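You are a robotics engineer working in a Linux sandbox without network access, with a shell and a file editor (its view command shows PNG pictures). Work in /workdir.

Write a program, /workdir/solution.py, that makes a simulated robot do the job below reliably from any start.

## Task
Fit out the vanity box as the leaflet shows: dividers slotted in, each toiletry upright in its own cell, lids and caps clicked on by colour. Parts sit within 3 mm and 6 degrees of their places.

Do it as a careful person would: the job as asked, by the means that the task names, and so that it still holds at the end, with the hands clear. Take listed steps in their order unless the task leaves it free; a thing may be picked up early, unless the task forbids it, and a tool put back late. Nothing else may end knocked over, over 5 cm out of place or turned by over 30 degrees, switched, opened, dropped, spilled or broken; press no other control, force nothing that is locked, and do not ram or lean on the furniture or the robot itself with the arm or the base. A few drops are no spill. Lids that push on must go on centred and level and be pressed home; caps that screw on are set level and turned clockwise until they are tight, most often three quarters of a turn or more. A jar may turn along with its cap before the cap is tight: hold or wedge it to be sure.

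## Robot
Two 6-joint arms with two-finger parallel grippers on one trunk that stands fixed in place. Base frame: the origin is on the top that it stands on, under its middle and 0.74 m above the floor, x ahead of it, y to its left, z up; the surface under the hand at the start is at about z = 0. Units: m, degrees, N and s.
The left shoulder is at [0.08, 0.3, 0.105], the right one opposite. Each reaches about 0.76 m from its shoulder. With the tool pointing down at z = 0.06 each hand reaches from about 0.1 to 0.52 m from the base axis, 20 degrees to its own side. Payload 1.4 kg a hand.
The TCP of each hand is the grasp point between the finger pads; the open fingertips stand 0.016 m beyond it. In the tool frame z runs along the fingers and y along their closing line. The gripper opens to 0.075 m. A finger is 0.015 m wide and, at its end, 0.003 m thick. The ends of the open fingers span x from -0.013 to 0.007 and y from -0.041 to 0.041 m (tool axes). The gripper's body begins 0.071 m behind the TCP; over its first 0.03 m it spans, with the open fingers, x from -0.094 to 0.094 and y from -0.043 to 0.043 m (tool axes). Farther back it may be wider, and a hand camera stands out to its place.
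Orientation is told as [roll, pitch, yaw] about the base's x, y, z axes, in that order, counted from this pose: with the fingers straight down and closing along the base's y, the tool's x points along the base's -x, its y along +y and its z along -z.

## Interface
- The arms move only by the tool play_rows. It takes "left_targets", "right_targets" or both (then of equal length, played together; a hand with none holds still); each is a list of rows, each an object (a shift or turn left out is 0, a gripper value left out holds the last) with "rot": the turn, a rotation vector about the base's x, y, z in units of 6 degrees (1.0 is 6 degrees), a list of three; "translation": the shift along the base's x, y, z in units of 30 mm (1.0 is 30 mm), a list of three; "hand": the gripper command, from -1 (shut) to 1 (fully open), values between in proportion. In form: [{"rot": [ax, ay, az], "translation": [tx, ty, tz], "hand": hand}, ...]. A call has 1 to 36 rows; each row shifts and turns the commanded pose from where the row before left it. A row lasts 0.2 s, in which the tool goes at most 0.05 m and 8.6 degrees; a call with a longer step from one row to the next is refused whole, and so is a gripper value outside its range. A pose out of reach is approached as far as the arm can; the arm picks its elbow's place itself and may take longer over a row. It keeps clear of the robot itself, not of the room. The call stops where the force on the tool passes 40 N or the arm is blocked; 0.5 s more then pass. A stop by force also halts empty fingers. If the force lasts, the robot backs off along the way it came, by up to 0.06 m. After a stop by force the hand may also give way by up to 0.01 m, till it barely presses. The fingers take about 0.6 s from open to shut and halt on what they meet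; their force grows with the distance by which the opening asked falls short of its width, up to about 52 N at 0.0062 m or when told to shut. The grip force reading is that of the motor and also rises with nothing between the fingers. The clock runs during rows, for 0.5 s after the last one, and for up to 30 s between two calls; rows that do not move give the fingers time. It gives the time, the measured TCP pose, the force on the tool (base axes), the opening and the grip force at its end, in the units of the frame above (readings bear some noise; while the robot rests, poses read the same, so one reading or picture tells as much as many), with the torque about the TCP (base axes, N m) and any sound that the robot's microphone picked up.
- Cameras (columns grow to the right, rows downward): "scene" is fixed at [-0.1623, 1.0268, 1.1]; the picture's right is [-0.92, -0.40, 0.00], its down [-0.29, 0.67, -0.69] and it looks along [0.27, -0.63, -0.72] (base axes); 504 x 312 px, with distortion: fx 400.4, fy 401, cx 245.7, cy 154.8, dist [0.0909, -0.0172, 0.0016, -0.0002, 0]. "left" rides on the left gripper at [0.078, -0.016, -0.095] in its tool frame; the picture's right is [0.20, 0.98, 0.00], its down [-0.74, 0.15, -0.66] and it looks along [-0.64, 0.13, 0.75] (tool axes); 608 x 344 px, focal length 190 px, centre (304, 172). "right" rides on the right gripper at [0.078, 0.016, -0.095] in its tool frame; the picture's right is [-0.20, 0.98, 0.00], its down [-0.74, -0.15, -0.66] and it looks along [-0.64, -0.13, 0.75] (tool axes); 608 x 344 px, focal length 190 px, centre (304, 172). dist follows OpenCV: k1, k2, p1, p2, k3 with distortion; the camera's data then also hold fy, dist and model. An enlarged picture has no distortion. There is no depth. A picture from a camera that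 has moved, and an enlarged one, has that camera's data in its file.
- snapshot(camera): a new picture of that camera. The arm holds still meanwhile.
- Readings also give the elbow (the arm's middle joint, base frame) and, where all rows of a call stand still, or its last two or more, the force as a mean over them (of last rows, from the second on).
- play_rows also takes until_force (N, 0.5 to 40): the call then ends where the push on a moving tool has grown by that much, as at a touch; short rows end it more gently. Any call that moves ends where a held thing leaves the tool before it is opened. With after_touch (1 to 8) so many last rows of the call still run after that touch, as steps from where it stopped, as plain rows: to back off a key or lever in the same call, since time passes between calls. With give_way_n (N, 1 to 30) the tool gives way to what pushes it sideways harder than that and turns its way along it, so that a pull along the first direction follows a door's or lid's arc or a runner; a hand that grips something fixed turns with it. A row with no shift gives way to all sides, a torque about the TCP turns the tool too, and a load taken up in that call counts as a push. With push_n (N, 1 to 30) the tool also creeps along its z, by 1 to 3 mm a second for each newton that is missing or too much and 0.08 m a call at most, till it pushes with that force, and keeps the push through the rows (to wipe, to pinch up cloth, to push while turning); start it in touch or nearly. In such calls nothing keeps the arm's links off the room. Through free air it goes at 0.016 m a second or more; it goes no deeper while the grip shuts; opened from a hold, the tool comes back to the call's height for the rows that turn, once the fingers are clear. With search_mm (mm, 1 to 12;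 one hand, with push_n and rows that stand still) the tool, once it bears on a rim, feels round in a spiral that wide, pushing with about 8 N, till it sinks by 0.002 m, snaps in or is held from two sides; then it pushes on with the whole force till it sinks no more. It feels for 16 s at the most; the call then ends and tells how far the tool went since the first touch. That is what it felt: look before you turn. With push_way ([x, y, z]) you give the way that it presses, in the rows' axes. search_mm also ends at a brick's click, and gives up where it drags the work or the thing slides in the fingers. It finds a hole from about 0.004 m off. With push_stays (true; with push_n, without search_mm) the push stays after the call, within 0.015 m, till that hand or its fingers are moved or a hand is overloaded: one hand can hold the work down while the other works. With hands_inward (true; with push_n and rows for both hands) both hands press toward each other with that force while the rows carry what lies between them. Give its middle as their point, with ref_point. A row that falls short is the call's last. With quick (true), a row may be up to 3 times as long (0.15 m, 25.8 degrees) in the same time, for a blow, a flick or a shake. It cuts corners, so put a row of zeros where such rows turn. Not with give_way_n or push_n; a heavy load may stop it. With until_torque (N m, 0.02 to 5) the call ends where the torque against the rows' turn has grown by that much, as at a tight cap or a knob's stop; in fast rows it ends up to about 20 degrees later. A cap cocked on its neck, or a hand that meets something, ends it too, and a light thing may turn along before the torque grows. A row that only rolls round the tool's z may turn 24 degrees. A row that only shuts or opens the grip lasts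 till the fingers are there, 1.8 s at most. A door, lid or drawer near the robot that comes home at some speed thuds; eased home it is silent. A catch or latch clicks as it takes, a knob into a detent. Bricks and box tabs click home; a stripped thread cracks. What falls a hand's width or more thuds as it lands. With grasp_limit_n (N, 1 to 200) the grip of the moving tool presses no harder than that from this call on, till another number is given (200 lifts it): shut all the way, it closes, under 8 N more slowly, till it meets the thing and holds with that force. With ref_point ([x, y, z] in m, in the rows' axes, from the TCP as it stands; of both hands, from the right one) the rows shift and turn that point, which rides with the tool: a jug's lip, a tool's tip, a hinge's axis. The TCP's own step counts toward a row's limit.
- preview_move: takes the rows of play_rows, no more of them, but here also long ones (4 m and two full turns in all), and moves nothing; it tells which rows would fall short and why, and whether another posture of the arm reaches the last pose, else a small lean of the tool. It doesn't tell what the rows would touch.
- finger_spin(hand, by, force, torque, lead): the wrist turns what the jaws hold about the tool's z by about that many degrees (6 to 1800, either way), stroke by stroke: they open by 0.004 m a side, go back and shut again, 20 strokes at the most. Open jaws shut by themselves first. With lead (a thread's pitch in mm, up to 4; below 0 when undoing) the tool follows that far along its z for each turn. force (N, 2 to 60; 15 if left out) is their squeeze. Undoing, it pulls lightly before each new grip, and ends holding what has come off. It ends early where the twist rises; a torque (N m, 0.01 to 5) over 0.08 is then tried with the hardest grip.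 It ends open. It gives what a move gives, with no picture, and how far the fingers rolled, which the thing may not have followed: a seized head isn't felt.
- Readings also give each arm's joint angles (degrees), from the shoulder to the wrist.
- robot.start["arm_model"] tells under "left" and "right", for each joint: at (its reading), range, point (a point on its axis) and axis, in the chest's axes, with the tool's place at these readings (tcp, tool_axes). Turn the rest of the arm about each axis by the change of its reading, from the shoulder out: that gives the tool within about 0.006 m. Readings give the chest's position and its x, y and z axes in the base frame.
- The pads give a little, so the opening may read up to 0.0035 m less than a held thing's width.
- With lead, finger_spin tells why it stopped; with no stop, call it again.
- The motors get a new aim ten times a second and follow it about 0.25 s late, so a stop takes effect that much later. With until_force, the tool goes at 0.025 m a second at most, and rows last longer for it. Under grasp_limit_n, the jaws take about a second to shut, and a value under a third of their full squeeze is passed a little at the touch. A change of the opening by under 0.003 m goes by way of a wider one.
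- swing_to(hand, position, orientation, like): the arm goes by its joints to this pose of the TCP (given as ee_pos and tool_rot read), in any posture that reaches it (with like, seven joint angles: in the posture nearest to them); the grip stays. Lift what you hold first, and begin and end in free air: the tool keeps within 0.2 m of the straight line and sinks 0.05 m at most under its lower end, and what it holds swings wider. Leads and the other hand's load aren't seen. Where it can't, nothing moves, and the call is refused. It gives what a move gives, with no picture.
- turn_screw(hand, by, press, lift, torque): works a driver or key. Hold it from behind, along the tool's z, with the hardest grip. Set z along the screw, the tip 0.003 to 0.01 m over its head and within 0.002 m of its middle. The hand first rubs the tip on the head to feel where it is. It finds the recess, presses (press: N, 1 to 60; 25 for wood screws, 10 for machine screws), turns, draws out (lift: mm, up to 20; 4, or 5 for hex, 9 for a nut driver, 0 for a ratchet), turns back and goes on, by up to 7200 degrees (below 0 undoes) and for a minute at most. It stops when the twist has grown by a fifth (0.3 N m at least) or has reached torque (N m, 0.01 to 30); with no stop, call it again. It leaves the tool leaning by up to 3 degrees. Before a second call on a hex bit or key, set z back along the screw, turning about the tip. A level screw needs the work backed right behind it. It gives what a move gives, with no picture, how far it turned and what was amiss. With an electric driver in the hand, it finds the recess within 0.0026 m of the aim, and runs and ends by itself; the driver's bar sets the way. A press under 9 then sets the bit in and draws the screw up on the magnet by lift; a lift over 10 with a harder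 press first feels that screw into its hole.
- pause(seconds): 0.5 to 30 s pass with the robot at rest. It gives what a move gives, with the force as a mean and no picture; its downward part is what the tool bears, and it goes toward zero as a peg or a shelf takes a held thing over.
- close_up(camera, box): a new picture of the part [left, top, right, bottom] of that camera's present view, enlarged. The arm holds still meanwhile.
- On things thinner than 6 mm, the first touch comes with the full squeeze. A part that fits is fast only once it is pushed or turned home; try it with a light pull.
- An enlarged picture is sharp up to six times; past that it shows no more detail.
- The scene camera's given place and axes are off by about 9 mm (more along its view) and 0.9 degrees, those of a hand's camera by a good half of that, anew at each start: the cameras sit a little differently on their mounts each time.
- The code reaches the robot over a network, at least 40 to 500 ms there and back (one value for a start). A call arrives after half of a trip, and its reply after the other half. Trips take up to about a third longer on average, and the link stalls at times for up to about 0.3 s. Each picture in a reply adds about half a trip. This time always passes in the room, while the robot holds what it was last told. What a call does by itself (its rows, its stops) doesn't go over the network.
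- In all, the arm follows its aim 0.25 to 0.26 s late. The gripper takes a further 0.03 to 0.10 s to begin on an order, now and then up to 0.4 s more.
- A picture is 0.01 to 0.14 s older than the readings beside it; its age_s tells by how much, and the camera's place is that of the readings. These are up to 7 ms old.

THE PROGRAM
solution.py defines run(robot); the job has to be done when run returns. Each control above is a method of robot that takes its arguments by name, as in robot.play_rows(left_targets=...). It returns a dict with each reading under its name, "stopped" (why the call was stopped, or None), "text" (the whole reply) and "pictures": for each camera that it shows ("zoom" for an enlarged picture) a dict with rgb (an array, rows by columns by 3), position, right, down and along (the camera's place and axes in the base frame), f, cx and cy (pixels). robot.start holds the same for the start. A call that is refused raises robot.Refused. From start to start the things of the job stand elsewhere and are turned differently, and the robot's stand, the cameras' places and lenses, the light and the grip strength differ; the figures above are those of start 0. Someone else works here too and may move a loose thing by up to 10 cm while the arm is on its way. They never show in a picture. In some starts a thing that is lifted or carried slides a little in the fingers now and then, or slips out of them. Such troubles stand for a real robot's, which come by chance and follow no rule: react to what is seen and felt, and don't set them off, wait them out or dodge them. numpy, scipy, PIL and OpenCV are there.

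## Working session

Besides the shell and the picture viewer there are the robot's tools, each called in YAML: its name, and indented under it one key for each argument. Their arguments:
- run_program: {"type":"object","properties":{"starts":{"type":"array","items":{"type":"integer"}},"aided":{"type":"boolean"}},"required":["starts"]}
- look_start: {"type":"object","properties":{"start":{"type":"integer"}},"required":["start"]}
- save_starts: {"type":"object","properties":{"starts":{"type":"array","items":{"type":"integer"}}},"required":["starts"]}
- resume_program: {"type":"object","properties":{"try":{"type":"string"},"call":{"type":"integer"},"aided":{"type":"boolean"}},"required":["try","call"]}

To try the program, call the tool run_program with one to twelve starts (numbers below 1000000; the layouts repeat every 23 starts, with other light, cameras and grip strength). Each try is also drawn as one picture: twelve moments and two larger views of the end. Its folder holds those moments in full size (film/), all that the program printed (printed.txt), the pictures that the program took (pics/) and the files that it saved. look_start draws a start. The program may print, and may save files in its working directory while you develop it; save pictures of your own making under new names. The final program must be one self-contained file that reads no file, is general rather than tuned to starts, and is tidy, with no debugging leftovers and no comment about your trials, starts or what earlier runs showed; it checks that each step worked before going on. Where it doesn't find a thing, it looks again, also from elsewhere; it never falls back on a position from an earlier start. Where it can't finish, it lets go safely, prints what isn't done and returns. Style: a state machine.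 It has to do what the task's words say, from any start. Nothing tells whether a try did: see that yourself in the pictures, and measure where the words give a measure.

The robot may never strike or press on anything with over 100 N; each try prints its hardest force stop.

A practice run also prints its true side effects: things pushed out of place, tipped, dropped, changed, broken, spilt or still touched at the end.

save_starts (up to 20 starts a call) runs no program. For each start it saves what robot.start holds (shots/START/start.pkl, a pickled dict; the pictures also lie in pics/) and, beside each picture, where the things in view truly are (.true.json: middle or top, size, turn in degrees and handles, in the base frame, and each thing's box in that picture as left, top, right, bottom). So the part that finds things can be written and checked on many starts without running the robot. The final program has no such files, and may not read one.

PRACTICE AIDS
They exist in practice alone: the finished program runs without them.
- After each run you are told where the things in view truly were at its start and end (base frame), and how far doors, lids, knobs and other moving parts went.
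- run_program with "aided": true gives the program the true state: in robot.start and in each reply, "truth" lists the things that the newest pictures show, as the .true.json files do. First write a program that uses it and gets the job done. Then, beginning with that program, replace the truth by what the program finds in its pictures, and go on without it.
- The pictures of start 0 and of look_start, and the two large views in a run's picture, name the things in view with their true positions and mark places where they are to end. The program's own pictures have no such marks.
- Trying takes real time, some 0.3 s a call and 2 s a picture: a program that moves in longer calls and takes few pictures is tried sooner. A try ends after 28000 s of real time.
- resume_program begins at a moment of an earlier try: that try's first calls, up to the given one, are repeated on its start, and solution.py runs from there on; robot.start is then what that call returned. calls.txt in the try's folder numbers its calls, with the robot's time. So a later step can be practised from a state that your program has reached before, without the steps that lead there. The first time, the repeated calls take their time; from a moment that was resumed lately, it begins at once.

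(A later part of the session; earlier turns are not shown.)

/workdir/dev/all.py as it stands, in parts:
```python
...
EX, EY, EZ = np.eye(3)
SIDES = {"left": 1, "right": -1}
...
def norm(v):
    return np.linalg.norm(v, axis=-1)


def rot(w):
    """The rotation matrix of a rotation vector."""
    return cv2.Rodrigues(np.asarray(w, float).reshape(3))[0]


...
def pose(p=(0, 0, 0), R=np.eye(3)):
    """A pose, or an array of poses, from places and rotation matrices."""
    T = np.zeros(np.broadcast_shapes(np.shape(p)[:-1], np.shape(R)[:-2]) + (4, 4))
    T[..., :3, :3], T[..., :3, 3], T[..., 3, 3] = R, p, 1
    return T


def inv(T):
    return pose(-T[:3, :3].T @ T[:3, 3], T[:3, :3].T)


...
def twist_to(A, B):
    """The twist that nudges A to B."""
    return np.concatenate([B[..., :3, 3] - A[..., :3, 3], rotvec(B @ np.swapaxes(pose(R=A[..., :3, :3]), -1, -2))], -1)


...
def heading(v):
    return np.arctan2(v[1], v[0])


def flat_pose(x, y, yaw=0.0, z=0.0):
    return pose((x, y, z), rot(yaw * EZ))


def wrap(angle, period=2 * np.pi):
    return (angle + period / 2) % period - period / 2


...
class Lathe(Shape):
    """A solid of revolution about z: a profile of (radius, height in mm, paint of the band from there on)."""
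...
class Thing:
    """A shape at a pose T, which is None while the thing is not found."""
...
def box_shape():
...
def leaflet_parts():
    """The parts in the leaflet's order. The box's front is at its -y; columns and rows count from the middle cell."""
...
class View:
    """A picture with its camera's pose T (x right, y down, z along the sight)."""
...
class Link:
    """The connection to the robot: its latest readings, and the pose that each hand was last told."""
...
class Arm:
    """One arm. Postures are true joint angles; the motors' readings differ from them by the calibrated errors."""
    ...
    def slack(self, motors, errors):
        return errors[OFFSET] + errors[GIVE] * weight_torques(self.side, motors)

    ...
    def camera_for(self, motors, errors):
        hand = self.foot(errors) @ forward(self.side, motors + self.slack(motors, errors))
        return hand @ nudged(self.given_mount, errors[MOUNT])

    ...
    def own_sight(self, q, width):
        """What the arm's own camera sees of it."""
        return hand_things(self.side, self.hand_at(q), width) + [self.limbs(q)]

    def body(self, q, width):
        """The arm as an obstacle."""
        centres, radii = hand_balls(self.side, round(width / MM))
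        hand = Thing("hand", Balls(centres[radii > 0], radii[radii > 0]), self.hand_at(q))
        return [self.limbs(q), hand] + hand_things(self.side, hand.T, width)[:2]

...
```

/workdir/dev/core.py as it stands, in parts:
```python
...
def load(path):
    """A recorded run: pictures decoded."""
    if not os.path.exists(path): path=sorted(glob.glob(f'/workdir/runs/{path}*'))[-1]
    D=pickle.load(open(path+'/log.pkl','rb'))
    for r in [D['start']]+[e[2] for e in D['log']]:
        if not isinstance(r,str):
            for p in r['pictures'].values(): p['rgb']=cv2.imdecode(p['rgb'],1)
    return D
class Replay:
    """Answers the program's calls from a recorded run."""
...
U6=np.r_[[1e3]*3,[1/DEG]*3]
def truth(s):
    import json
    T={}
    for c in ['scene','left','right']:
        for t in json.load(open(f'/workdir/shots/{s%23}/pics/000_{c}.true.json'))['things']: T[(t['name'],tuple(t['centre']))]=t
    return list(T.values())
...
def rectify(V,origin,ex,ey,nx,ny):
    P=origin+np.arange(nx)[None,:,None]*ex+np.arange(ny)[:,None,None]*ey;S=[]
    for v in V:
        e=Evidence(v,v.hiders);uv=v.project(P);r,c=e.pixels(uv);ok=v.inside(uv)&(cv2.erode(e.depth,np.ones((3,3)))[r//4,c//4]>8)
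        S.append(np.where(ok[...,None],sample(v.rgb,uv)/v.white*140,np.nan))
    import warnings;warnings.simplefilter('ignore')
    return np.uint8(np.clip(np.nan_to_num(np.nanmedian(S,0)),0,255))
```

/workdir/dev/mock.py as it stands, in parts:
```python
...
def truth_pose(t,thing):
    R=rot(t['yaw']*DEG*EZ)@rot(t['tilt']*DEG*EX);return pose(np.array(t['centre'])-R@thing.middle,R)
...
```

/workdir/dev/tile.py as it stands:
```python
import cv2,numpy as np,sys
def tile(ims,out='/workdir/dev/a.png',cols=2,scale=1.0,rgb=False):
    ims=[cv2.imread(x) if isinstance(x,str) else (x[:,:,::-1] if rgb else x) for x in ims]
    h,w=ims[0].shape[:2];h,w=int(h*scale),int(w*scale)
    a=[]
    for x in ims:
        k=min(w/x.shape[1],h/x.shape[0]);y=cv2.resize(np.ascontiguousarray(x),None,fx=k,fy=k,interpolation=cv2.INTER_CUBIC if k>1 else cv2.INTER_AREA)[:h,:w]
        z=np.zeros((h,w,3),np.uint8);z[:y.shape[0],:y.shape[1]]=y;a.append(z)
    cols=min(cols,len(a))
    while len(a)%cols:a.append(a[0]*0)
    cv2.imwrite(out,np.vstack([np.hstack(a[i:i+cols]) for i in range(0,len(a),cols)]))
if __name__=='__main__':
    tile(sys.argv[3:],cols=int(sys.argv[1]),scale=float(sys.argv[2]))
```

run_program:
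  starts: [9,12,13,14,15,16,17,18,19,20,21,22]

```text
start 9: the program ran to its end; ended at 157 s after 58 calls; force stops 0; side effects: none; picture: runs/015_start9/film.png
truly, at the start (base frame, m): vanity box middle [0.287, 0.043, 0.023], turned -92.0 degrees; long divider middle [0.187, 0.346, 0.025], turned -97.0 degrees; short divider middle [0.286, 0.334, 0.025], turned -97.0 degrees; long divider middle [0.237, 0.34, 0.025], turned -97.0 degrees; short divider middle [0.336, 0.329, 0.025], turned -97.0 degrees; rose water bottle middle [0.501, 0.516, 0.021], turned 170.0 degrees; hair oil bottle middle [0.377, 0.334, 0.055], turned 173.0 degrees; talc tin middle [0.373, 0.215, 0.059], turned 120.0 degrees; cotton bud tub middle [0.459, 0.084, 0.04], turned 88.0 degrees; sandal soap carton middle [0.418, -0.143, 0.041], turned -165.0 degrees; henna carton middle [0.577, -0.289, 0.022], turned -94.0 degrees; cold cream pot middle [0.452, -0.354, 0.036], turned -14.0 degrees; balm pot middle [0.482, -0.429, 0.028], turned -75.0 degrees; face clay pot middle [0.33, -0.432, 0.028], turned -40.0 degrees; rose water cap middle [0.289, -0.336, 0.018], turned -166.0 degrees; cold cream lid middle [0.249, -0.192, 0.015], turned -31.0 degrees
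truly, at the end (base frame, m): vanity box middle [0.287, 0.043, 0.023], turned -92.0 degrees; long divider middle [0.187, 0.346, 0.025], turned -97.0 degrees; short divider middle [0.286, 0.334, 0.025], turned -97.0 degrees; long divider middle [0.237, 0.34, 0.025], turned -97.0 degrees; short divider middle [0.336, 0.329, 0.025], turned -97.0 degrees; rose water bottle middle [0.501, 0.516, 0.021], turned 170.0 degrees; hair oil bottle middle [0.377, 0.334, 0.055], turned 173.0 degrees; talc tin middle [0.373, 0.215, 0.059], turned 120.0 degrees; cotton bud tub middle [0.459, 0.084, 0.04], turned 88.0 degrees; sandal soap carton middle [0.418, -0.143, 0.041], turned -165.0 degrees; henna carton middle [0.577, -0.289, 0.022], turned -94.0 degrees; cold cream pot middle [0.452, -0.354, 0.036], turned -14.0 degrees; balm pot middle [0.482, -0.429, 0.028], turned -75.0 degrees; face clay pot middle [0.33, -0.432, 0.028], turned -40.0 degrees; rose water cap middle [0.289, -0.336, 0.018], turned -166.0 degrees; hair oil cap middle [0.298, -0.265, 0.018], turned -90.0 degrees
0.81/11/1.0 0.90/9/1.3 0.92/2/0.5 0.92/2/0.3 0.72/1/0.5 0.91/2/0.2
no clear way
0.93/16/1.7 0.89/6/1.0 0.78/3/0.4 0.88/3/0.3 0.76/3/0.3 0.85/2/0.3
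calls 58 pics 24 real 203 cpu 14

start 12: the program ran to its end; ended at 182 s after 60 calls; force stops 0; side effects: none; picture: runs/015_start12/film.png
truly, at the start (base frame, m): vanity box middle [0.362, 0.118, 0.023], turned -162.0 degrees; long divider middle [0.195, 0.436, 0.025], turned -87.0 degrees; short divider middle [0.295, 0.441, 0.025], turned -87.0 degrees; long divider middle [0.245, 0.438, 0.025], turned -87.0 degrees; short divider middle [0.345, 0.443, 0.025], turned -87.0 degrees; rose water bottle middle [0.382, 0.571, 0.05], turned 103.0 degrees; hair oil bottle middle [0.467, 0.506, 0.055], turned -62.0 degrees; talc tin middle [0.254, 0.25, 0.022], turned -12.0 degrees; cotton bud tub middle [0.166, 0.046, 0.04], turned 163.0 degrees; sandal soap carton middle [0.491, -0.181, 0.041], turned 171.0 degrees; henna carton middle [0.533, -0.303, 0.042], turned -51.0 degrees; cold cream pot middle [0.309, -0.057, 0.036], turned -25.0 degrees; balm pot middle [0.543, -0.394, 0.028], turned 51.0 degrees; face clay pot middle [0.425, -0.256, 0.036], turned -70.0 degrees; rose water cap middle [0.326, -0.356, 0.01], turned 76.0 degrees; hair oil cap middle [0.279, -0.155, 0.018], turned -27.0 degrees
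truly, at the end (base frame, m): vanity box middle [0.362, 0.118, 0.023], turned -162.0 degrees; long divider middle [0.195, 0.436, 0.025], turned -87.0 degrees; short divider middle [0.295, 0.441, 0.025], turned -87.0 degrees; long divider middle [0.245, 0.438, 0.025], turned -87.0 degrees; short divider middle [0.345, 0.443, 0.025], turned -87.0 degrees; rose water bottle middle [0.382, 0.571, 0.05], turned 103.0 degrees; hair oil bottle middle [0.467, 0.506, 0.055], turned -62.0 degrees; talc tin middle [0.254, 0.25, 0.022], turned -12.0 degrees; cotton bud tub middle [0.166, 0.046, 0.04], turned 163.0 degrees; sandal soap carton middle [0.491, -0.181, 0.041], turned 171.0 degrees; henna carton middle [0.533, -0.303, 0.042], turned -51.0 degrees; cold cream pot middle [0.309, -0.057, 0.036], turned -25.0 degrees; balm pot middle [0.543, -0.394, 0.028], turned 51.0 degrees; face clay pot middle [0.425, -0.256, 0.036], turned -70.0 degrees; rose water cap middle [0.326, -0.356, 0.01], turned 76.0 degrees; hair oil cap middle [0.279, -0.155, 0.018], turned -27.0 degrees
0.89/16/2.9 0.91/17/3.1 0.84/2/0.3 0.89/3/0.4 0.91/2/0.3 0.81/2/0.4
0.96/18/3.9 0.89/18/2.2 0.93/4/0.8 0.80/2/0.2 0.91/4/0.4 0.95/1/0.7
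calls 60 pics 24 real 234 cpu 15

start 13: the program ran to its end; ended at 173 s after 60 calls; force stops 0; side effects: none; picture: runs/015_start13/film.png
truly, at the start (base frame, m): vanity box middle [0.337, -0.043, 0.023], turned -88.0 degrees; long divider middle [0.213, 0.235, 0.025], turned -90.0 degrees; short divider middle [0.313, 0.235, 0.025], turned -90.0 degrees; long divider middle [0.263, 0.235, 0.025], turned -90.0 degrees; short divider middle [0.363, 0.235, 0.025], turned -90.0 degrees; rose water bottle middle [0.629, 0.281, 0.042], turned 177.0 degrees; hair oil bottle middle [0.471, 0.429, 0.047], turned -21.0 degrees; talc tin middle [0.561, 0.241, 0.051], turned 14.0 degrees; cotton bud tub middle [0.28, -0.19, 0.041], turned -168.0 degrees; sandal soap carton middle [0.431, -0.357, 0.041], turned -179.0 degrees; henna carton middle [0.61, -0.311, 0.038], turned 40.0 degrees; cold cream pot middle [0.272, -0.579, 0.028], turned 161.0 degrees; balm pot middle [0.112, 0.001, 0.028], turned -26.0 degrees; face clay pot middle [0.648, -0.423, 0.028], turned -99.0 degrees; rose water cap middle [0.287, -0.463, 0.018], turned -39.0 degrees; hair oil cap middle [0.308, -0.339, 0.018], turned 129.0 degrees
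truly, at the end (base frame, m): vanity box middle [0.337, -0.043, 0.023], turned -88.0 degrees; long divider middle [0.213, 0.235, 0.025], turned -90.0 degrees; short divider middle [0.313, 0.235, 0.025], turned -90.0 degrees; long divider middle [0.263, 0.235, 0.025], turned -90.0 degrees; short divider middle [0.363, 0.235, 0.025], turned -90.0 degrees; rose water bottle middle [0.629, 0.281, 0.042], turned 177.0 degrees; hair oil bottle middle [0.471, 0.429, 0.047], turned -21.0 degrees; talc tin middle [0.561, 0.241, 0.051], turned 14.0 degrees; cotton bud tub middle [0.28, -0.19, 0.041], turned -168.0 degrees; sandal soap carton middle [0.431, -0.357, 0.041], turned -179.0 degrees; henna carton middle [0.61, -0.311, 0.038], turned 40.0 degrees; cold cream pot middle [0.272, -0.579, 0.028], turned 161.0 degrees; balm pot middle [0.112, 0.001, 0.028], turned -26.0 degrees; face clay pot middle [0.648, -0.423, 0.028], turned -99.0 degrees; rose water cap middle [0.287, -0.463, 0.018], turned -39.0 degrees; hair oil cap middle [0.308, -0.339, 0.018], turned 129.0 degrees
0.94/21/3.6 0.90/5/1.3 0.90/3/0.5 0.95/1/0.3 0.94/3/0.6 0.88/2/0.3
0.80/14/2.1 0.92/5/2.1 0.86/3/0.6 0.84/3/0.6 0.91/1/0.2 0.77/11/1.7
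calls 60 pics 24 real 220 cpu 15

start 14: the program ran to its end; ended at 171 s after 59 calls; force stops 0; side effects: none; picture: runs/015_start14/film.png
truly, at the start (base frame, m): vanity box middle [0.347, -0.164, 0.023], turned 175.0 degrees; long divider middle [0.201, 0.147, 0.025], turned -91.0 degrees; short divider middle [0.301, 0.145, 0.025], turned -91.0 degrees; long divider middle [0.251, 0.146, 0.025], turned -91.0 degrees; short divider middle [0.351, 0.144, 0.025], turned -91.0 degrees; rose water bottle middle [0.644, 0.18, 0.042], turned -97.0 degrees; hair oil bottle middle [0.326, -0.022, 0.047], turned 89.0 degrees; talc tin middle [0.161, -0.096, 0.051], turned -105.0 degrees; cotton bud tub middle [0.461, -0.345, 0.048], turned 32.0 degrees; sandal soap carton middle [0.488, -0.585, 0.041], turned 24.0 degrees; henna carton middle [0.558, -0.385, 0.038], turned -60.0 degrees; cold cream pot middle [0.412, -0.62, 0.032], turned 87.0 degrees; balm pot middle [0.148, -0.268, 0.028], turned 105.0 degrees; face clay pot middle [0.225, -0.538, 0.036], turned -129.0 degrees; rose water cap middle [0.366, -0.694, 0.01], turned 166.0 degrees; hair oil cap middle [0.335, -0.483, 0.018], turned 95.0 degrees
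truly, at the end (base frame, m): vanity box middle [0.347, -0.164, 0.023], turned 175.0 degrees; long divider middle [0.201, 0.147, 0.025], turned -91.0 degrees; short divider middle [0.301, 0.145, 0.025], turned -91.0 degrees; long divider middle [0.251, 0.146, 0.025], turned -91.0 degrees; short divider middle [0.351, 0.144, 0.025], turned -91.0 degrees; rose water bottle middle [0.644, 0.18, 0.042], turned -97.0 degrees; hair oil bottle middle [0.326, -0.022, 0.047], turned 89.0 degrees; talc tin middle [0.161, -0.096, 0.051], turned -105.0 degrees; cotton bud tub middle [0.461, -0.345, 0.048], turned 32.0 degrees; sandal soap carton middle [0.488, -0.585, 0.041], turned 24.0 degrees; henna carton middle [0.558, -0.385, 0.038], turned -60.0 degrees; cold cream pot middle [0.412, -0.62, 0.032], turned 87.0 degrees; balm pot middle [0.148, -0.268, 0.028], turned 105.0 degrees; face clay pot middle [0.225, -0.538, 0.036], turned -129.0 degrees; rose water cap middle [0.366, -0.694, 0.01], turned 166.0 degrees; hair oil cap middle [0.335, -0.483, 0.018], turned 95.0 degrees
0.89/73/4.3 0.82/50/0.9 0.86/7/0.6 0.93/4/0.9 0.92/2/0.6 0.80/2/0.5
0.96/17/2.8 0.93/7/2.3 0.84/2/0.4 0.81/3/0.5 0.88/1/0.3 0.88/2/0.7
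calls 59 pics 24 real 199 cpu 15

start 15: the program ran to its end; ended at 184 s after 62 calls; force stops 0; side effects: none; picture: runs/015_start15/film.png
truly, at the start (base frame, m): vanity box middle [0.312, -0.202, 0.023], turned -166.0 degrees; long divider middle [0.156, 0.094, 0.025], turned -86.0 degrees; short divider middle [0.256, 0.1, 0.025], turned -86.0 degrees; long divider middle [0.206, 0.097, 0.025], turned -86.0 degrees; short divider middle [0.306, 0.103, 0.025], turned -86.0 degrees; rose water bottle middle [0.429, 0.169, 0.05], turned 47.0 degrees; hair oil bottle middle [0.039, 0.104, 0.021], turned -93.0 degrees; talc tin middle [0.273, -0.031, 0.059], turned -147.0 degrees; cotton bud tub middle [0.508, -0.486, 0.022], turned -97.0 degrees; sandal soap carton middle [0.262, -0.731, 0.033], turned -96.0 degrees; henna carton middle [0.328, -0.58, 0.046], turned -84.0 degrees; cold cream pot middle [0.037, -0.479, 0.028], turned -126.0 degrees; balm pot middle [0.475, -0.597, 0.031], turned 172.0 degrees; face clay pot middle [0.341, -0.398, 0.036], turned -163.0 degrees; rose water cap middle [0.269, -0.599, 0.018], turned -168.0 degrees; hair oil cap middle [0.306, -0.46, 0.018], turned -47.0 degrees
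truly, at the end (base frame, m): vanity box middle [0.312, -0.202, 0.023], turned -166.0 degrees; long divider middle [0.156, 0.094, 0.025], turned -86.0 degrees; short divider middle [0.256, 0.1, 0.025], turned -86.0 degrees; long divider middle [0.206, 0.097, 0.025], turned -86.0 degrees; short divider middle [0.306, 0.103, 0.025], turned -86.0 degrees; rose water bottle middle [0.429, 0.169, 0.05], turned 47.0 degrees; hair oil bottle middle [0.039, 0.104, 0.021], turned -93.0 degrees; talc tin middle [0.273, -0.031, 0.059], turned -147.0 degrees; cotton bud tub middle [0.508, -0.486, 0.022], turned -97.0 degrees; sandal soap carton middle [0.262, -0.731, 0.033], turned -96.0 degrees; henna carton middle [0.328, -0.58, 0.046], turned -84.0 degrees; cold cream pot middle [0.037, -0.479, 0.028], turned -126.0 degrees; balm pot middle [0.475, -0.597, 0.031], turned 172.0 degrees; face clay pot middle [0.341, -0.398, 0.036], turned -163.0 degrees; rose water cap middle [0.269, -0.599, 0.018], turned -168.0 degrees; hair oil cap middle [0.306, -0.46, 0.018], turned -47.0 degrees
0.94/53/9.1 0.89/7/3.2 0.84/2/0.4 0.89/4/0.9 0.94/3/0.3 0.94/1/0.1
0.92/23/3.9 0.87/22/2.5 0.83/3/0.7 0.85/2/0.2 0.82/2/0.9 0.85/1/0.3
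calls 62 pics 24 real 224 cpu 16

start 16: the program ran to its end; ended at 161 s after 59 calls; force stops 0; side effects: none; picture: runs/015_start16/film.png
truly, at the start (base frame, m): vanity box middle [0.315, 0.206, 0.023], turned -95.0 degrees; long divider middle [0.163, 0.485, 0.025], turned -90.0 degrees; short divider middle [0.263, 0.485, 0.025], turned -90.0 degrees; long divider middle [0.213, 0.485, 0.025], turned -90.0 degrees; short divider middle [0.313, 0.485, 0.025], turned -90.0 degrees; rose water bottle middle [0.351, 0.393, 0.05], turned -92.0 degrees; hair oil bottle middle [0.073, 0.488, 0.047], turned -119.0 degrees; talc tin middle [0.589, 0.465, 0.051], turned -84.0 degrees; cotton bud tub middle [0.101, 0.039, 0.04], turned 92.0 degrees; sandal soap carton middle [0.432, -0.335, 0.033], turned 179.0 degrees; henna carton middle [0.37, 0.043, 0.042], turned -95.0 degrees; cold cream pot middle [0.135, -0.214, 0.036], turned -126.0 degrees; balm pot middle [0.079, -0.074, 0.028], turned 136.0 degrees; face clay pot middle [0.508, -0.222, 0.028], turned 60.0 degrees; rose water cap middle [0.26, -0.241, 0.018], turned -59.0 degrees; hair oil cap middle [0.248, -0.072, 0.018], turned -114.0 degrees
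truly, at the end (base frame, m): vanity box middle [0.315, 0.206, 0.023], turned -95.0 degrees; long divider middle [0.163, 0.485, 0.025], turned -90.0 degrees; short divider middle [0.263, 0.485, 0.025], turned -90.0 degrees; long divider middle [0.213, 0.485, 0.025], turned -90.0 degrees; short divider middle [0.313, 0.485, 0.025], turned -90.0 degrees; hair oil bottle middle [0.073, 0.488, 0.047], turned -119.0 degrees; talc tin middle [0.589, 0.465, 0.051], turned -84.0 degrees; cotton bud tub middle [0.101, 0.039, 0.04], turned 92.0 degrees; sandal soap carton middle [0.432, -0.335, 0.033], turned 179.0 degrees; henna carton middle [0.37, 0.043, 0.042], turned -95.0 degrees; cold cream pot middle [0.135, -0.214, 0.036], turned -126.0 degrees; balm pot middle [0.079, -0.074, 0.028], turned 136.0 degrees; face clay pot middle [0.508, -0.222, 0.028], turned 60.0 degrees; rose water cap middle [0.26, -0.241, 0.018], turned -59.0 degrees; hair oil cap middle [0.248, -0.072, 0.018], turned -114.0 degrees; cold cream lid middle [0.175, -0.025, 0.015], turned -90.0 degrees
0.83/12/1.9 0.79/8/2.3 0.77/5/0.6 0.76/14/1.3 0.89/3/0.3 0.76/13/2.2
0.90/36/0.8 0.80/6/1.6 0.77/2/1.0 0.83/2/0.7 0.81/2/0.7 0.86/2/0.2
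calls 59 pics 24 real 212 cpu 15

start 17: the program ran to its end; ended at 145 s after 57 calls; force stops 0; side effects: none; picture: runs/015_start17/film.png
truly, at the start (base frame, m): vanity box middle [0.325, 0.132, 0.023], turned 109.0 degrees; long divider middle [0.213, 0.435, 0.025], turned -90.0 degrees; short divider middle [0.313, 0.435, 0.025], turned -90.0 degrees; long divider middle [0.263, 0.435, 0.025], turned -90.0 degrees; short divider middle [0.363, 0.435, 0.025], turned -90.0 degrees; hair oil bottle middle [0.358, 0.645, 0.021], turned -180.0 degrees; talc tin middle [0.561, 0.611, 0.051], turned 138.0 degrees; cotton bud tub middle [0.425, -0.053, 0.048], turned -75.0 degrees; sandal soap carton middle [0.355, -0.135, 0.041], turned 118.0 degrees; henna carton middle [0.475, -0.161, 0.046], turned 179.0 degrees; cold cream pot middle [0.355, -0.334, 0.028], turned -33.0 degrees; balm pot middle [0.337, -0.055, 0.036], turned 96.0 degrees; face clay pot middle [0.583, -0.219, 0.028], turned 60.0 degrees; rose water cap middle [0.162, -0.33, 0.01], turned 133.0 degrees; hair oil cap middle [0.29, -0.129, 0.018], turned 153.0 degrees; cold cream lid middle [0.203, -0.083, 0.015], turned 35.0 degrees
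truly, at the end (base frame, m): vanity box middle [0.325, 0.132, 0.023], turned 109.0 degrees; long divider middle [0.213, 0.435, 0.025], turned -90.0 degrees; short divider middle [0.313, 0.435, 0.025], turned -90.0 degrees; long divider middle [0.263, 0.435, 0.025], turned -90.0 degrees; short divider middle [0.363, 0.435, 0.025], turned -90.0 degrees; rose water bottle middle [0.47, 0.368, 0.05], turned -161.0 degrees; hair oil bottle middle [0.358, 0.645, 0.021], turned -180.0 degrees; talc tin middle [0.561, 0.611, 0.051], turned 138.0 degrees; cotton bud tub middle [0.425, -0.053, 0.048], turned -75.0 degrees; sandal soap carton middle [0.355, -0.135, 0.041], turned 118.0 degrees; henna carton middle [0.475, -0.161, 0.046], turned 179.0 degrees; cold cream pot middle [0.355, -0.334, 0.028], turned -33.0 degrees; balm pot middle [0.337, -0.055, 0.036], turned 96.0 degrees; face clay pot middle [0.583, -0.219, 0.028], turned 60.0 degrees; rose water cap middle [0.162, -0.33, 0.01], turned 133.0 degrees; hair oil cap middle [0.29, -0.129, 0.018], turned 153.0 degrees
0.94/44/11.3 0.83/30/6.8 0.83/6/1.7 0.93/5/0.8 0.96/2/0.3 0.83/2/0.3
0.88/18/2.2 0.89/9/0.6 0.90/1/0.3 0.93/6/1.1 0.86/3/0.5 0.93/2/0.3
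calls 57 pics 24 real 192 cpu 14

start 18: the program ran to its end; ended at 167 s after 61 calls; force stops 0; side effects: none; picture: runs/015_start18/film.png
truly, at the start (base frame, m): vanity box middle [0.374, 0.119, 0.023], turned -175.0 degrees; long divider middle [0.199, 0.425, 0.025], turned -93.0 degrees; short divider middle [0.299, 0.421, 0.025], turned -93.0 degrees; long divider middle [0.249, 0.423, 0.025], turned -93.0 degrees; short divider middle [0.349, 0.419, 0.025], turned -93.0 degrees; rose water bottle middle [0.498, 0.615, 0.042], turned 62.0 degrees; hair oil bottle middle [0.326, 0.236, 0.048], turned 105.0 degrees; talc tin middle [0.312, 0.613, 0.022], turned 178.0 degrees; cotton bud tub middle [0.616, -0.224, 0.04], turned 115.0 degrees; sandal soap carton middle [0.293, -0.195, 0.041], turned 30.0 degrees; henna carton middle [0.33, -0.384, 0.038], turned -16.0 degrees; cold cream pot middle [0.406, -0.041, 0.036], turned -110.0 degrees; balm pot middle [0.564, -0.387, 0.028], turned 114.0 degrees; face clay pot middle [0.16, -0.237, 0.031], turned -155.0 degrees; hair oil cap middle [0.281, -0.101, 0.018], turned -159.0 degrees; balm lid middle [0.225, -0.165, 0.015], turned -90.0 degrees
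truly, at the end (base frame, m): vanity box middle [0.374, 0.119, 0.023], turned -175.0 degrees; long divider middle [0.199, 0.425, 0.025], turned -93.0 degrees; short divider middle [0.299, 0.421, 0.025], turned -93.0 degrees; long divider middle [0.249, 0.423, 0.025], turned -93.0 degrees; short divider middle [0.349, 0.419, 0.025], turned -93.0 degrees; rose water bottle middle [0.498, 0.615, 0.042], turned 62.0 degrees; hair oil bottle middle [0.326, 0.236, 0.048], turned 105.0 degrees; talc tin middle [0.312, 0.613, 0.022], turned 178.0 degrees; cotton bud tub middle [0.616, -0.224, 0.04], turned 115.0 degrees; sandal soap carton middle [0.293, -0.195, 0.041], turned 30.0 degrees; henna carton middle [0.33, -0.384, 0.038], turned -16.0 degrees; cold cream pot middle [0.406, -0.041, 0.036], turned -110.0 degrees; balm pot middle [0.564, -0.387, 0.028], turned 114.0 degrees; face clay pot middle [0.16, -0.237, 0.031], turned -155.0 degrees; rose water cap middle [0.298, -0.255, 0.018], turned -90.0 degrees; hair oil cap middle [0.281, -0.101, 0.018], turned -159.0 degrees
0.94/13/1.6 0.79/8/1.0 0.93/6/0.9 0.82/1/0.3 0.92/3/0.5 0.82/2/0.3
0.90/9/2.7 0.93/7/2.4 0.85/3/0.3 0.89/4/0.3 0.91/3/0.3 0.82/1/0.2
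calls 61 pics 24 real 209 cpu 15

start 19: the program ran to its end; ended at 148 s after 59 calls; force stops 0; side effects: none; picture: runs/015_start19/film.png
truly, at the start (base frame, m): vanity box middle [0.278, 0.041, 0.023], turned -105.0 degrees; long divider middle [0.213, 0.335, 0.025], turned -90.0 degrees; short divider middle [0.313, 0.335, 0.025], turned -90.0 degrees; long divider middle [0.263, 0.335, 0.025], turned -90.0 degrees; short divider middle [0.363, 0.335, 0.025], turned -90.0 degrees; rose water bottle middle [0.376, 0.548, 0.021], turned -3.0 degrees; hair oil bottle middle [0.475, 0.152, 0.047], turned -40.0 degrees; talc tin middle [0.129, 0.213, 0.051], turned 177.0 degrees; cotton bud tub middle [0.402, -0.242, 0.048], turned -43.0 degrees; sandal soap carton middle [0.383, -0.46, 0.033], turned 179.0 degrees; henna carton middle [0.501, -0.296, 0.046], turned -105.0 degrees; cold cream pot middle [0.389, -0.153, 0.036], turned 110.0 degrees; balm pot middle [0.262, -0.174, 0.036], turned 120.0 degrees; face clay pot middle [0.202, -0.322, 0.036], turned 93.0 degrees; rose water cap middle [0.319, -0.353, 0.018], turned -41.0 degrees; hair oil cap middle [0.314, -0.236, 0.018], turned -173.0 degrees
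truly, at the end (base frame, m): vanity box middle [0.278, 0.041, 0.023], turned -105.0 degrees; long divider middle [0.213, 0.335, 0.025], turned -90.0 degrees; short divider middle [0.313, 0.335, 0.025], turned -90.0 degrees; long divider middle [0.263, 0.335, 0.025], turned -90.0 degrees; short divider middle [0.363, 0.335, 0.025], turned -90.0 degrees; rose water bottle middle [0.376, 0.548, 0.021], turned -3.0 degrees; hair oil bottle middle [0.475, 0.152, 0.047], turned -40.0 degrees; talc tin middle [0.129, 0.213, 0.051], turned 177.0 degrees; cotton bud tub middle [0.402, -0.242, 0.048], turned -43.0 degrees; sandal soap carton middle [0.383, -0.46, 0.033], turned 179.0 degrees; henna carton middle [0.501, -0.296, 0.046], turned -105.0 degrees; cold cream pot middle [0.389, -0.153, 0.036], turned 110.0 degrees; balm pot middle [0.262, -0.174, 0.036], turned 120.0 degrees; face clay pot middle [0.202, -0.322, 0.036], turned 93.0 degrees; rose water cap middle [0.319, -0.353, 0.018], turned -41.0 degrees; hair oil cap middle [0.314, -0.236, 0.018], turned -173.0 degrees
0.83/13/5.8 0.95/19/4.2 0.96/2/0.8 0.87/2/0.5 0.95/3/0.5 0.92/4/0.6
0.80/21/1.3 0.95/5/1.5 0.86/4/0.7 0.80/5/0.5 0.87/1/0.2 0.86/2/0.5
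calls 59 pics 24 real 185 cpu 16

start 20: the program ran to its end; ended at 174 s after 59 calls; force stops 0; side effects: none; picture: runs/015_start20/film.png
truly, at the start (base frame, m): vanity box middle [0.291, 0.172, 0.023], turned -90.0 degrees; long divider middle [0.213, 0.435, 0.025], turned -90.0 degrees; short divider middle [0.313, 0.435, 0.025], turned -90.0 degrees; long divider middle [0.263, 0.435, 0.025], turned -90.0 degrees; short divider middle [0.363, 0.435, 0.025], turned -90.0 degrees; rose water bottle middle [0.589, 0.496, 0.042], turned -163.0 degrees; hair oil bottle middle [0.145, 0.528, 0.047], turned -15.0 degrees; talc tin middle [0.478, 0.095, 0.051], turned 171.0 degrees; cotton bud tub middle [0.1, 0.111, 0.04], turned 94.0 degrees; sandal soap carton middle [0.445, -0.272, 0.041], turned 148.0 degrees; henna carton middle [0.305, -0.065, 0.046], turned -20.0 degrees; cold cream pot middle [0.489, -0.191, 0.036], turned -48.0 degrees; balm pot middle [0.252, -0.335, 0.028], turned -79.0 degrees; face clay pot middle [0.34, -0.173, 0.036], turned 43.0 degrees; rose water cap middle [0.267, -0.256, 0.018], turned 54.0 degrees; hair oil cap middle [0.262, -0.18, 0.018], turned 109.0 degrees
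truly, at the end (base frame, m): vanity box middle [0.291, 0.172, 0.023], turned -90.0 degrees; long divider middle [0.213, 0.435, 0.025], turned -90.0 degrees; short divider middle [0.313, 0.435, 0.025], turned -90.0 degrees; long divider middle [0.263, 0.435, 0.025], turned -90.0 degrees; short divider middle [0.363, 0.435, 0.025], turned -90.0 degrees; rose water bottle middle [0.589, 0.496, 0.042], turned -163.0 degrees; hair oil bottle middle [0.145, 0.528, 0.047], turned -15.0 degrees; talc tin middle [0.478, 0.095, 0.051], turned 171.0 degrees; cotton bud tub middle [0.1, 0.111, 0.04], turned 94.0 degrees; sandal soap carton middle [0.445, -0.272, 0.041], turned 148.0 degrees; henna carton middle [0.305, -0.065, 0.046], turned -20.0 degrees; cold cream pot middle [0.489, -0.191, 0.036], turned -48.0 degrees; balm pot middle [0.252, -0.335, 0.028], turned -79.0 degrees; face clay pot middle [0.34, -0.173, 0.036], turned 43.0 degrees; rose water cap middle [0.267, -0.256, 0.018], turned 54.0 degrees; hair oil cap middle [0.262, -0.18, 0.018], turned 109.0 degrees
0.89/21/3.4 0.79/53/3.9 0.94/1/0.4 0.82/2/0.4 0.82/4/0.7 0.77/2/0.4
0.93/15/3.0 0.84/2/0.9 0.81/2/0.5 0.88/2/0.2 0.91/1/0.3 0.94/2/0.3
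calls 59 pics 24 real 204 cpu 15

start 21: the program ran to its end; ended at 136 s after 57 calls; force stops 0; side effects: none; picture: runs/015_start21/film.png
truly, at the start (base frame, m): vanity box middle [0.367, -0.177, 0.023], turned -4.0 degrees; long divider middle [0.206, 0.136, 0.025], turned -92.0 degrees; short divider middle [0.306, 0.132, 0.025], turned -92.0 degrees; long divider middle [0.256, 0.134, 0.025], turned -92.0 degrees; short divider middle [0.356, 0.13, 0.025], turned -92.0 degrees; rose water bottle middle [0.413, 0.256, 0.05], turned -109.0 degrees; hair oil bottle middle [0.665, 0.277, 0.047], turned 24.0 degrees; talc tin middle [0.413, 0.15, 0.059], turned 139.0 degrees; cotton bud tub middle [0.557, -0.447, 0.04], turned -62.0 degrees; sandal soap carton middle [0.233, -0.383, 0.041], turned -49.0 degrees; henna carton middle [0.373, -0.535, 0.046], turned 113.0 degrees; cold cream pot middle [0.409, -0.644, 0.028], turned 164.0 degrees; balm pot middle [0.469, -0.343, 0.036], turned 22.0 degrees; face clay pot middle [0.517, -0.627, 0.028], turned -88.0 degrees; rose water cap middle [0.233, -0.589, 0.018], turned -29.0 degrees; hair oil cap middle [0.284, -0.495, 0.018], turned 96.0 degrees
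truly, at the end (base frame, m): vanity box middle [0.367, -0.177, 0.023], turned -4.0 degrees; long divider middle [0.206, 0.136, 0.025], turned -92.0 degrees; short divider middle [0.306, 0.132, 0.025], turned -92.0 degrees; long divider middle [0.256, 0.134, 0.025], turned -92.0 degrees; short divider middle [0.356, 0.13, 0.025], turned -92.0 degrees; rose water bottle middle [0.413, 0.256, 0.05], turned -109.0 degrees; hair oil bottle middle [0.665, 0.277, 0.047], turned 24.0 degrees; talc tin middle [0.413, 0.15, 0.059], turned 139.0 degrees; cotton bud tub middle [0.557, -0.447, 0.04], turned -62.0 degrees; sandal soap carton middle [0.233, -0.383, 0.041], turned -49.0 degrees; henna carton middle [0.373, -0.535, 0.046], turned 113.0 degrees; cold cream pot middle [0.409, -0.644, 0.028], turned 164.0 degrees; balm pot middle [0.469, -0.343, 0.036], turned 22.0 degrees; face clay pot middle [0.517, -0.627, 0.028], turned -88.0 degrees; rose water cap middle [0.233, -0.589, 0.018], turned -29.0 degrees; hair oil cap middle [0.284, -0.495, 0.018], turned 96.0 degrees
0.88/133/23.2 0.69/64/4.0 0.86/5/1.5 0.89/2/0.4 0.74/5/0.6 0.88/4/0.3
0.89/14/6.6 0.92/4/1.0 0.90/2/0.5 0.97/2/0.5 0.93/3/0.1 0.87/2/0.2
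calls 57 pics 24 real 171 cpu 13

start 22: the program ran to its end; ended at 160 s after 59 calls; force stops 0; side effects: none; picture: runs/015_start22/film.png
truly, at the start (base frame, m): vanity box middle [0.312, -0.186, 0.023], turned -59.0 degrees; long divider middle [0.15, 0.112, 0.025], turned -92.0 degrees; short divider middle [0.25, 0.109, 0.025], turned -92.0 degrees; long divider middle [0.2, 0.11, 0.025], turned -92.0 degrees; short divider middle [0.3, 0.107, 0.025], turned -92.0 degrees; rose water bottle middle [0.557, 0.081, 0.042], turned 86.0 degrees; hair oil bottle middle [0.359, 0.011, 0.055], turned -52.0 degrees; talc tin middle [0.394, 0.185, 0.059], turned 9.0 degrees; cotton bud tub middle [0.432, -0.47, 0.048], turned -29.0 degrees; sandal soap carton middle [0.482, -0.59, 0.037], turned -6.0 degrees; henna carton middle [0.507, -0.66, 0.038], turned 179.0 degrees; cold cream pot middle [0.407, -0.748, 0.028], turned 92.0 degrees; balm pot middle [0.29, -0.418, 0.036], turned 114.0 degrees; face clay pot middle [0.068, -0.565, 0.028], turned 154.0 degrees; rose water cap middle [0.273, -0.58, 0.018], turned -51.0 degrees; hair oil cap middle [0.265, -0.494, 0.018], turned 87.0 degrees
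truly, at the end (base frame, m): vanity box middle [0.312, -0.186, 0.023], turned -59.0 degrees; long divider middle [0.15, 0.112, 0.025], turned -92.0 degrees; short divider middle [0.25, 0.109, 0.025], turned -92.0 degrees; long divider middle [0.2, 0.11, 0.025], turned -92.0 degrees; short divider middle [0.3, 0.107, 0.025], turned -92.0 degrees; rose water bottle middle [0.557, 0.081, 0.042], turned 86.0 degrees; hair oil bottle middle [0.359, 0.011, 0.055], turned -52.0 degrees; talc tin middle [0.394, 0.185, 0.059], turned 9.0 degrees; cotton bud tub middle [0.432, -0.47, 0.048], turned -29.0 degrees; sandal soap carton middle [0.482, -0.59, 0.037], turned -6.0 degrees; henna carton middle [0.507, -0.66, 0.038], turned 179.0 degrees; cold cream pot middle [0.407, -0.748, 0.028], turned 92.0 degrees; balm pot middle [0.29, -0.418, 0.036], turned 114.0 degrees; face clay pot middle [0.068, -0.565, 0.028], turned 154.0 degrees; rose water cap middle [0.273, -0.58, 0.018], turned -51.0 degrees; hair oil cap middle [0.265, -0.494, 0.018], turned 87.0 degrees
0.84/32/2.9 0.96/6/1.9 0.83/8/0.8 0.91/2/0.4 0.89/5/0.9 0.90/2/0.3
0.86/14/2.8 0.78/6/1.1 0.89/3/0.3 0.78/5/0.7 0.80/3/0.4 0.95/3/0.5
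calls 59 pics 24 real 207 cpu 15
```

```bash
cd /workdir
cd dev && cat > data.py <<'E'
from core import *
def post(x, y, radius, height):
    return Thing("stand", Lathe([(0, 0, "any"), (radius, 0, "any"), (radius, height, "any"), (0, height, None)]), flat_pose(x, y))
def survey(n):
    D=load(f'{"014" if n in (0,1,2,3,4,5,6,7,8,10,11) else "015"}_start{n}/'[:-1]+'' if False else f'/workdir/runs/{"014" if n in (0,1,2,3,4,5,6,7,8,10,11) else "015"}_start{n}')
    link=Link(Replay(D));arms={s:Arm(link,s) for s in SIDES};end=D['notes'][-1];V=[]
    for a,e,w in zip(arms.values(),end['errors'],end['white']): a.errors,a.white=e,w
    for k in D['notes'][:-1]:
        a=arms[k['side']];p=list(D['log'][k['call']][2]['pictures'].values())[0]
        v=View(p['rgb'],p['f'],(p['cx']-.5,p['cy']-.5),a.camera_for(k['motors'],a.errors),a.white);v.hiders=[];v.tag=k['tag'];v.arm=a;v.stance=k['stance']
        for b in arms.values():
            m,w=k['stance'][b.side];q=m+b.slack(m,b.errors);v.hiders+=b.own_sight(q,w) if b is a else b.body(q,w)
        V.append(v)
    return V,end['box'],arms
def true_things(n,box):
    """Truth in the calibrated frame."""
    from mock import truth_pose
    T=truth(n);P=leaflet_parts();b=Thing('vanity box',box_shape());b.T=truth_pose(next(t for t in T if t['name']=='vanity box'),b)
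    flip=abs(wrap(heading(box[:,0])-heading(b.T[:,0])))>np.pi/2
    M=box@pose(R=rot(EZ*np.pi*flip))@inv(b.T);b.T=M@b.T
    for t in T:
        p=next((p for p in P if p.name==t['name'] and p.T is None),None)
        if p: p.T=M@truth_pose(t,p)
    return b,P,M
E
cat > c19.py <<'E'
from data import *
ims=[]
for n in range(23):
    V,box,arms=survey(n);b,P,M=true_things(n,box)
    print(n,(twist_to(inv(M)@b.T,b.T)*U6)[[0,1,5]].round(1),end='; ')
    im=rectify(V,np.array([0.8,box[1,3]+0.72,0.004]),-EY*0.0025,-EX*0.0025,576,380);cv2.putText(im,str(n),(5,30),0,1,(255,255,0),2);ims.append(im)
    cv2.imwrite(f'mos{n}.png',im[:,:,::-1])
E
python3 c19.py; rm -f a.png; python3 tile.py 3 0.85 mos{0,1,2,3,4,5,6,7,8,9,10,11}.png
```

```text
0 [-0.5  4.9  0.3]; 1 [-2.3  2.5  0.4]; 2 [ 6.1 -1.6 -0.9]; 3 [-5.6 -4.8 -0.7]; 4 [-2.2  1.3  0.5]; 5 [-13.9  -3.7  -0.8]; 6 [-3.8  6.   0.4]; 7 [12.4  2.7 -0.3]; 8 [-4.4  4.1  0.9]; 9 [-5.3 -2.  -1. ]; 10 [12.6 -8.  -1.6]; 11 [-0.5  2.1 -0.1]; 12 [-1.7 10.3  1.1]; 13 [-6.8  1.  -0.7]; 14 [ 2.5 -8.8 -1.2]; 15 [-10.4  -7.5  -1.6]; 16 [-11.1   2.4   0.4]; 17 [-10.9  -1.8  -0.6]; 18 [-6.3 -2.8 -0.4]; 19 [10.3 -1.3 -0.9]; 20 [-4.8  2.9 -0.2]; 21 [11.9  0.4 -0.1]; 22 [ 1.  -5.  -0.3]; 
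```

View /workdir/dev/a.png

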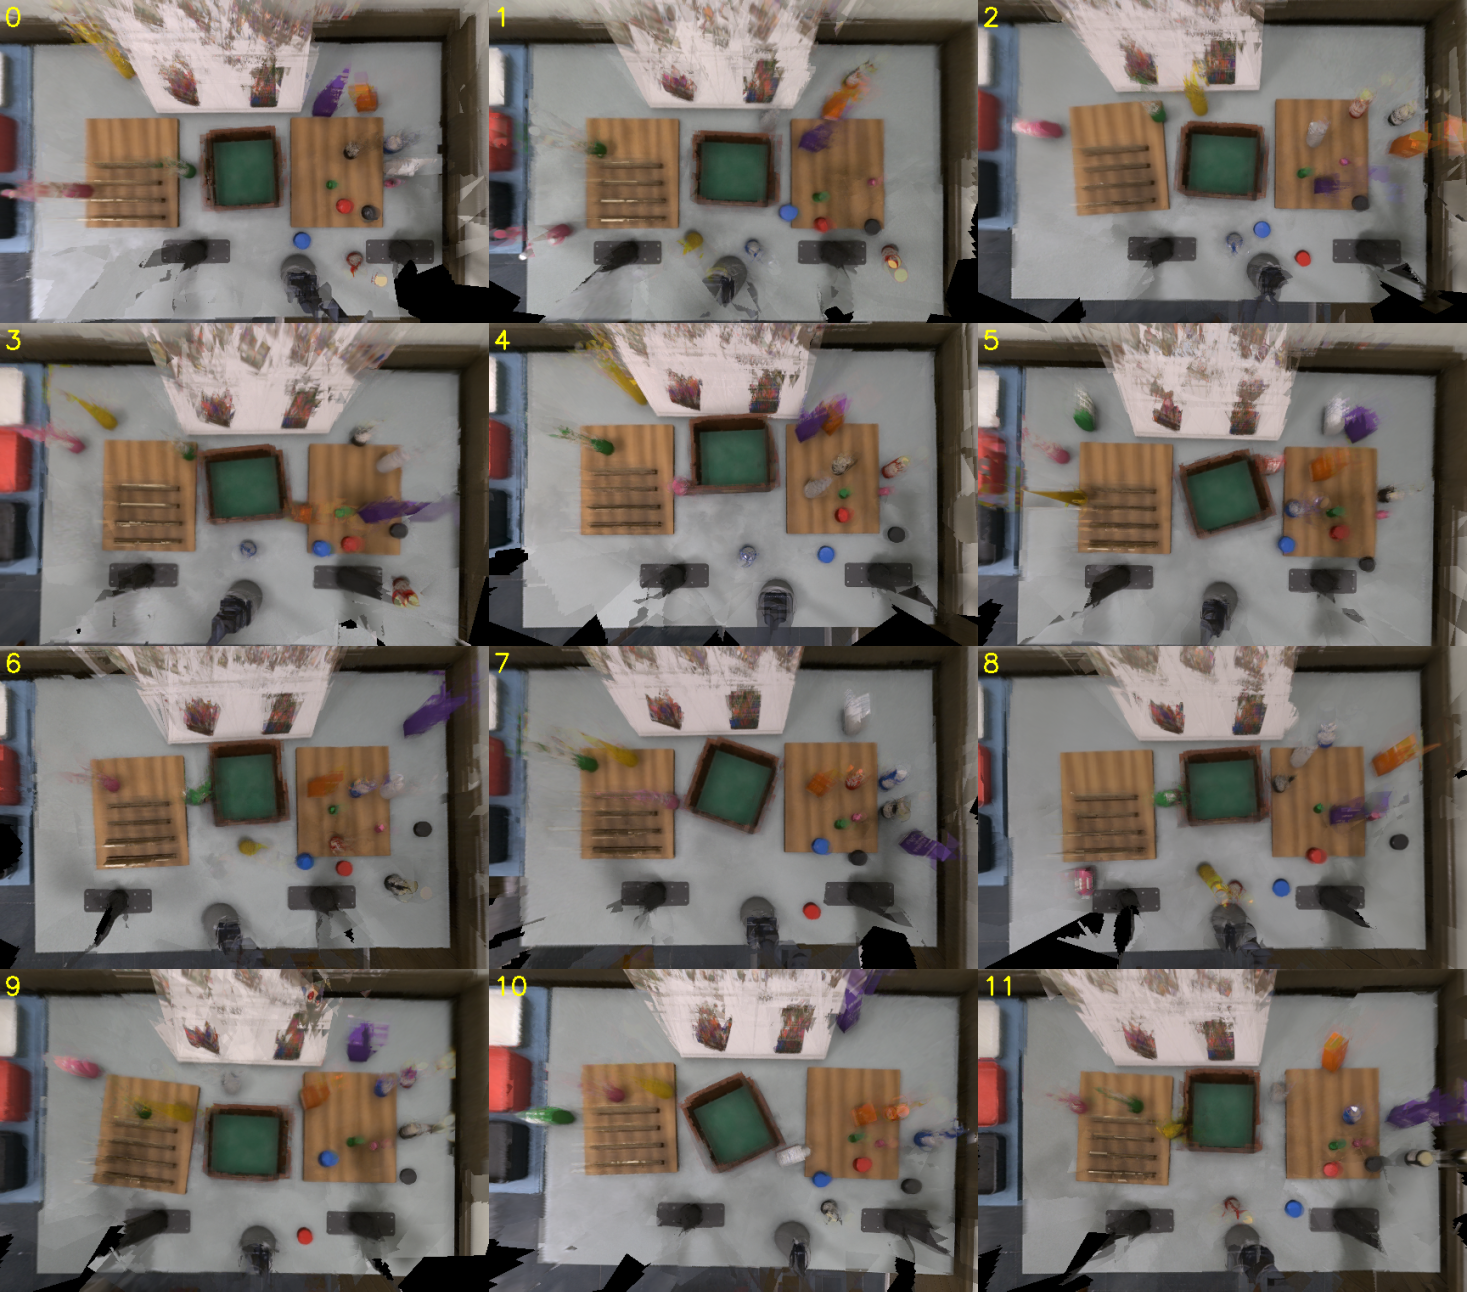

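```bash
cd /workdir/dev && cat > c20.py <<'E'
from data import *
from collections import defaultdict
D=defaultdict(list)
for n in range(23):
    for t in truth(n):
        if t['tilt']: D[t['name']].append(f"{n}:{t['tilt']}")
for k,v in D.items(): print(k,' '.join(v))
ims=[]
for n in (1,8,16,20):
    V,box,arms=survey(n);b,P,M=true_things(n,box);T=P[0].T if P[0].T[0,3]<P[1].T[0,3] else P[1].T
    ex,ey=T[:3,1],-T[:3,0]
    V=[v for v in V if norm(v.eye-T[:3,3])<0.55]
    for z in (0.008,0.018):
        im=rectify(V,T[:3,3]*[1,1,0]+z*EZ+ex*.32+ey*.16,-ey*.001,-ex*.001,320,380);ims.append(im)
        for k in range(0,380,20): im[k,:6]=255;im[:6,min(k,319)]=255
tile(ims,cols=4,rgb=True)
E
rm -f a.png; python3 c20.py
```

```text
cotton bud tub 0:89 5:89 7:89 10:89 13:51 15:89
rose water cap 0:90 3:25 4:24 5:27 12:180
sandal soap carton 1:14 3:16 11:10 22:10
rose water bottle 2:90 4:46 8:90 9:90 19:90
face clay pot 3:15 5:12 18:12
hair oil bottle 5:90 6:44 8:65 10:90 15:90 17:90 18:41
henna carton 5:90 9:90 12:8 16:12
balm pot 5:90 15:13
cold cream pot 8:13 14:13
talc tin 11:45 12:90 18:90
```

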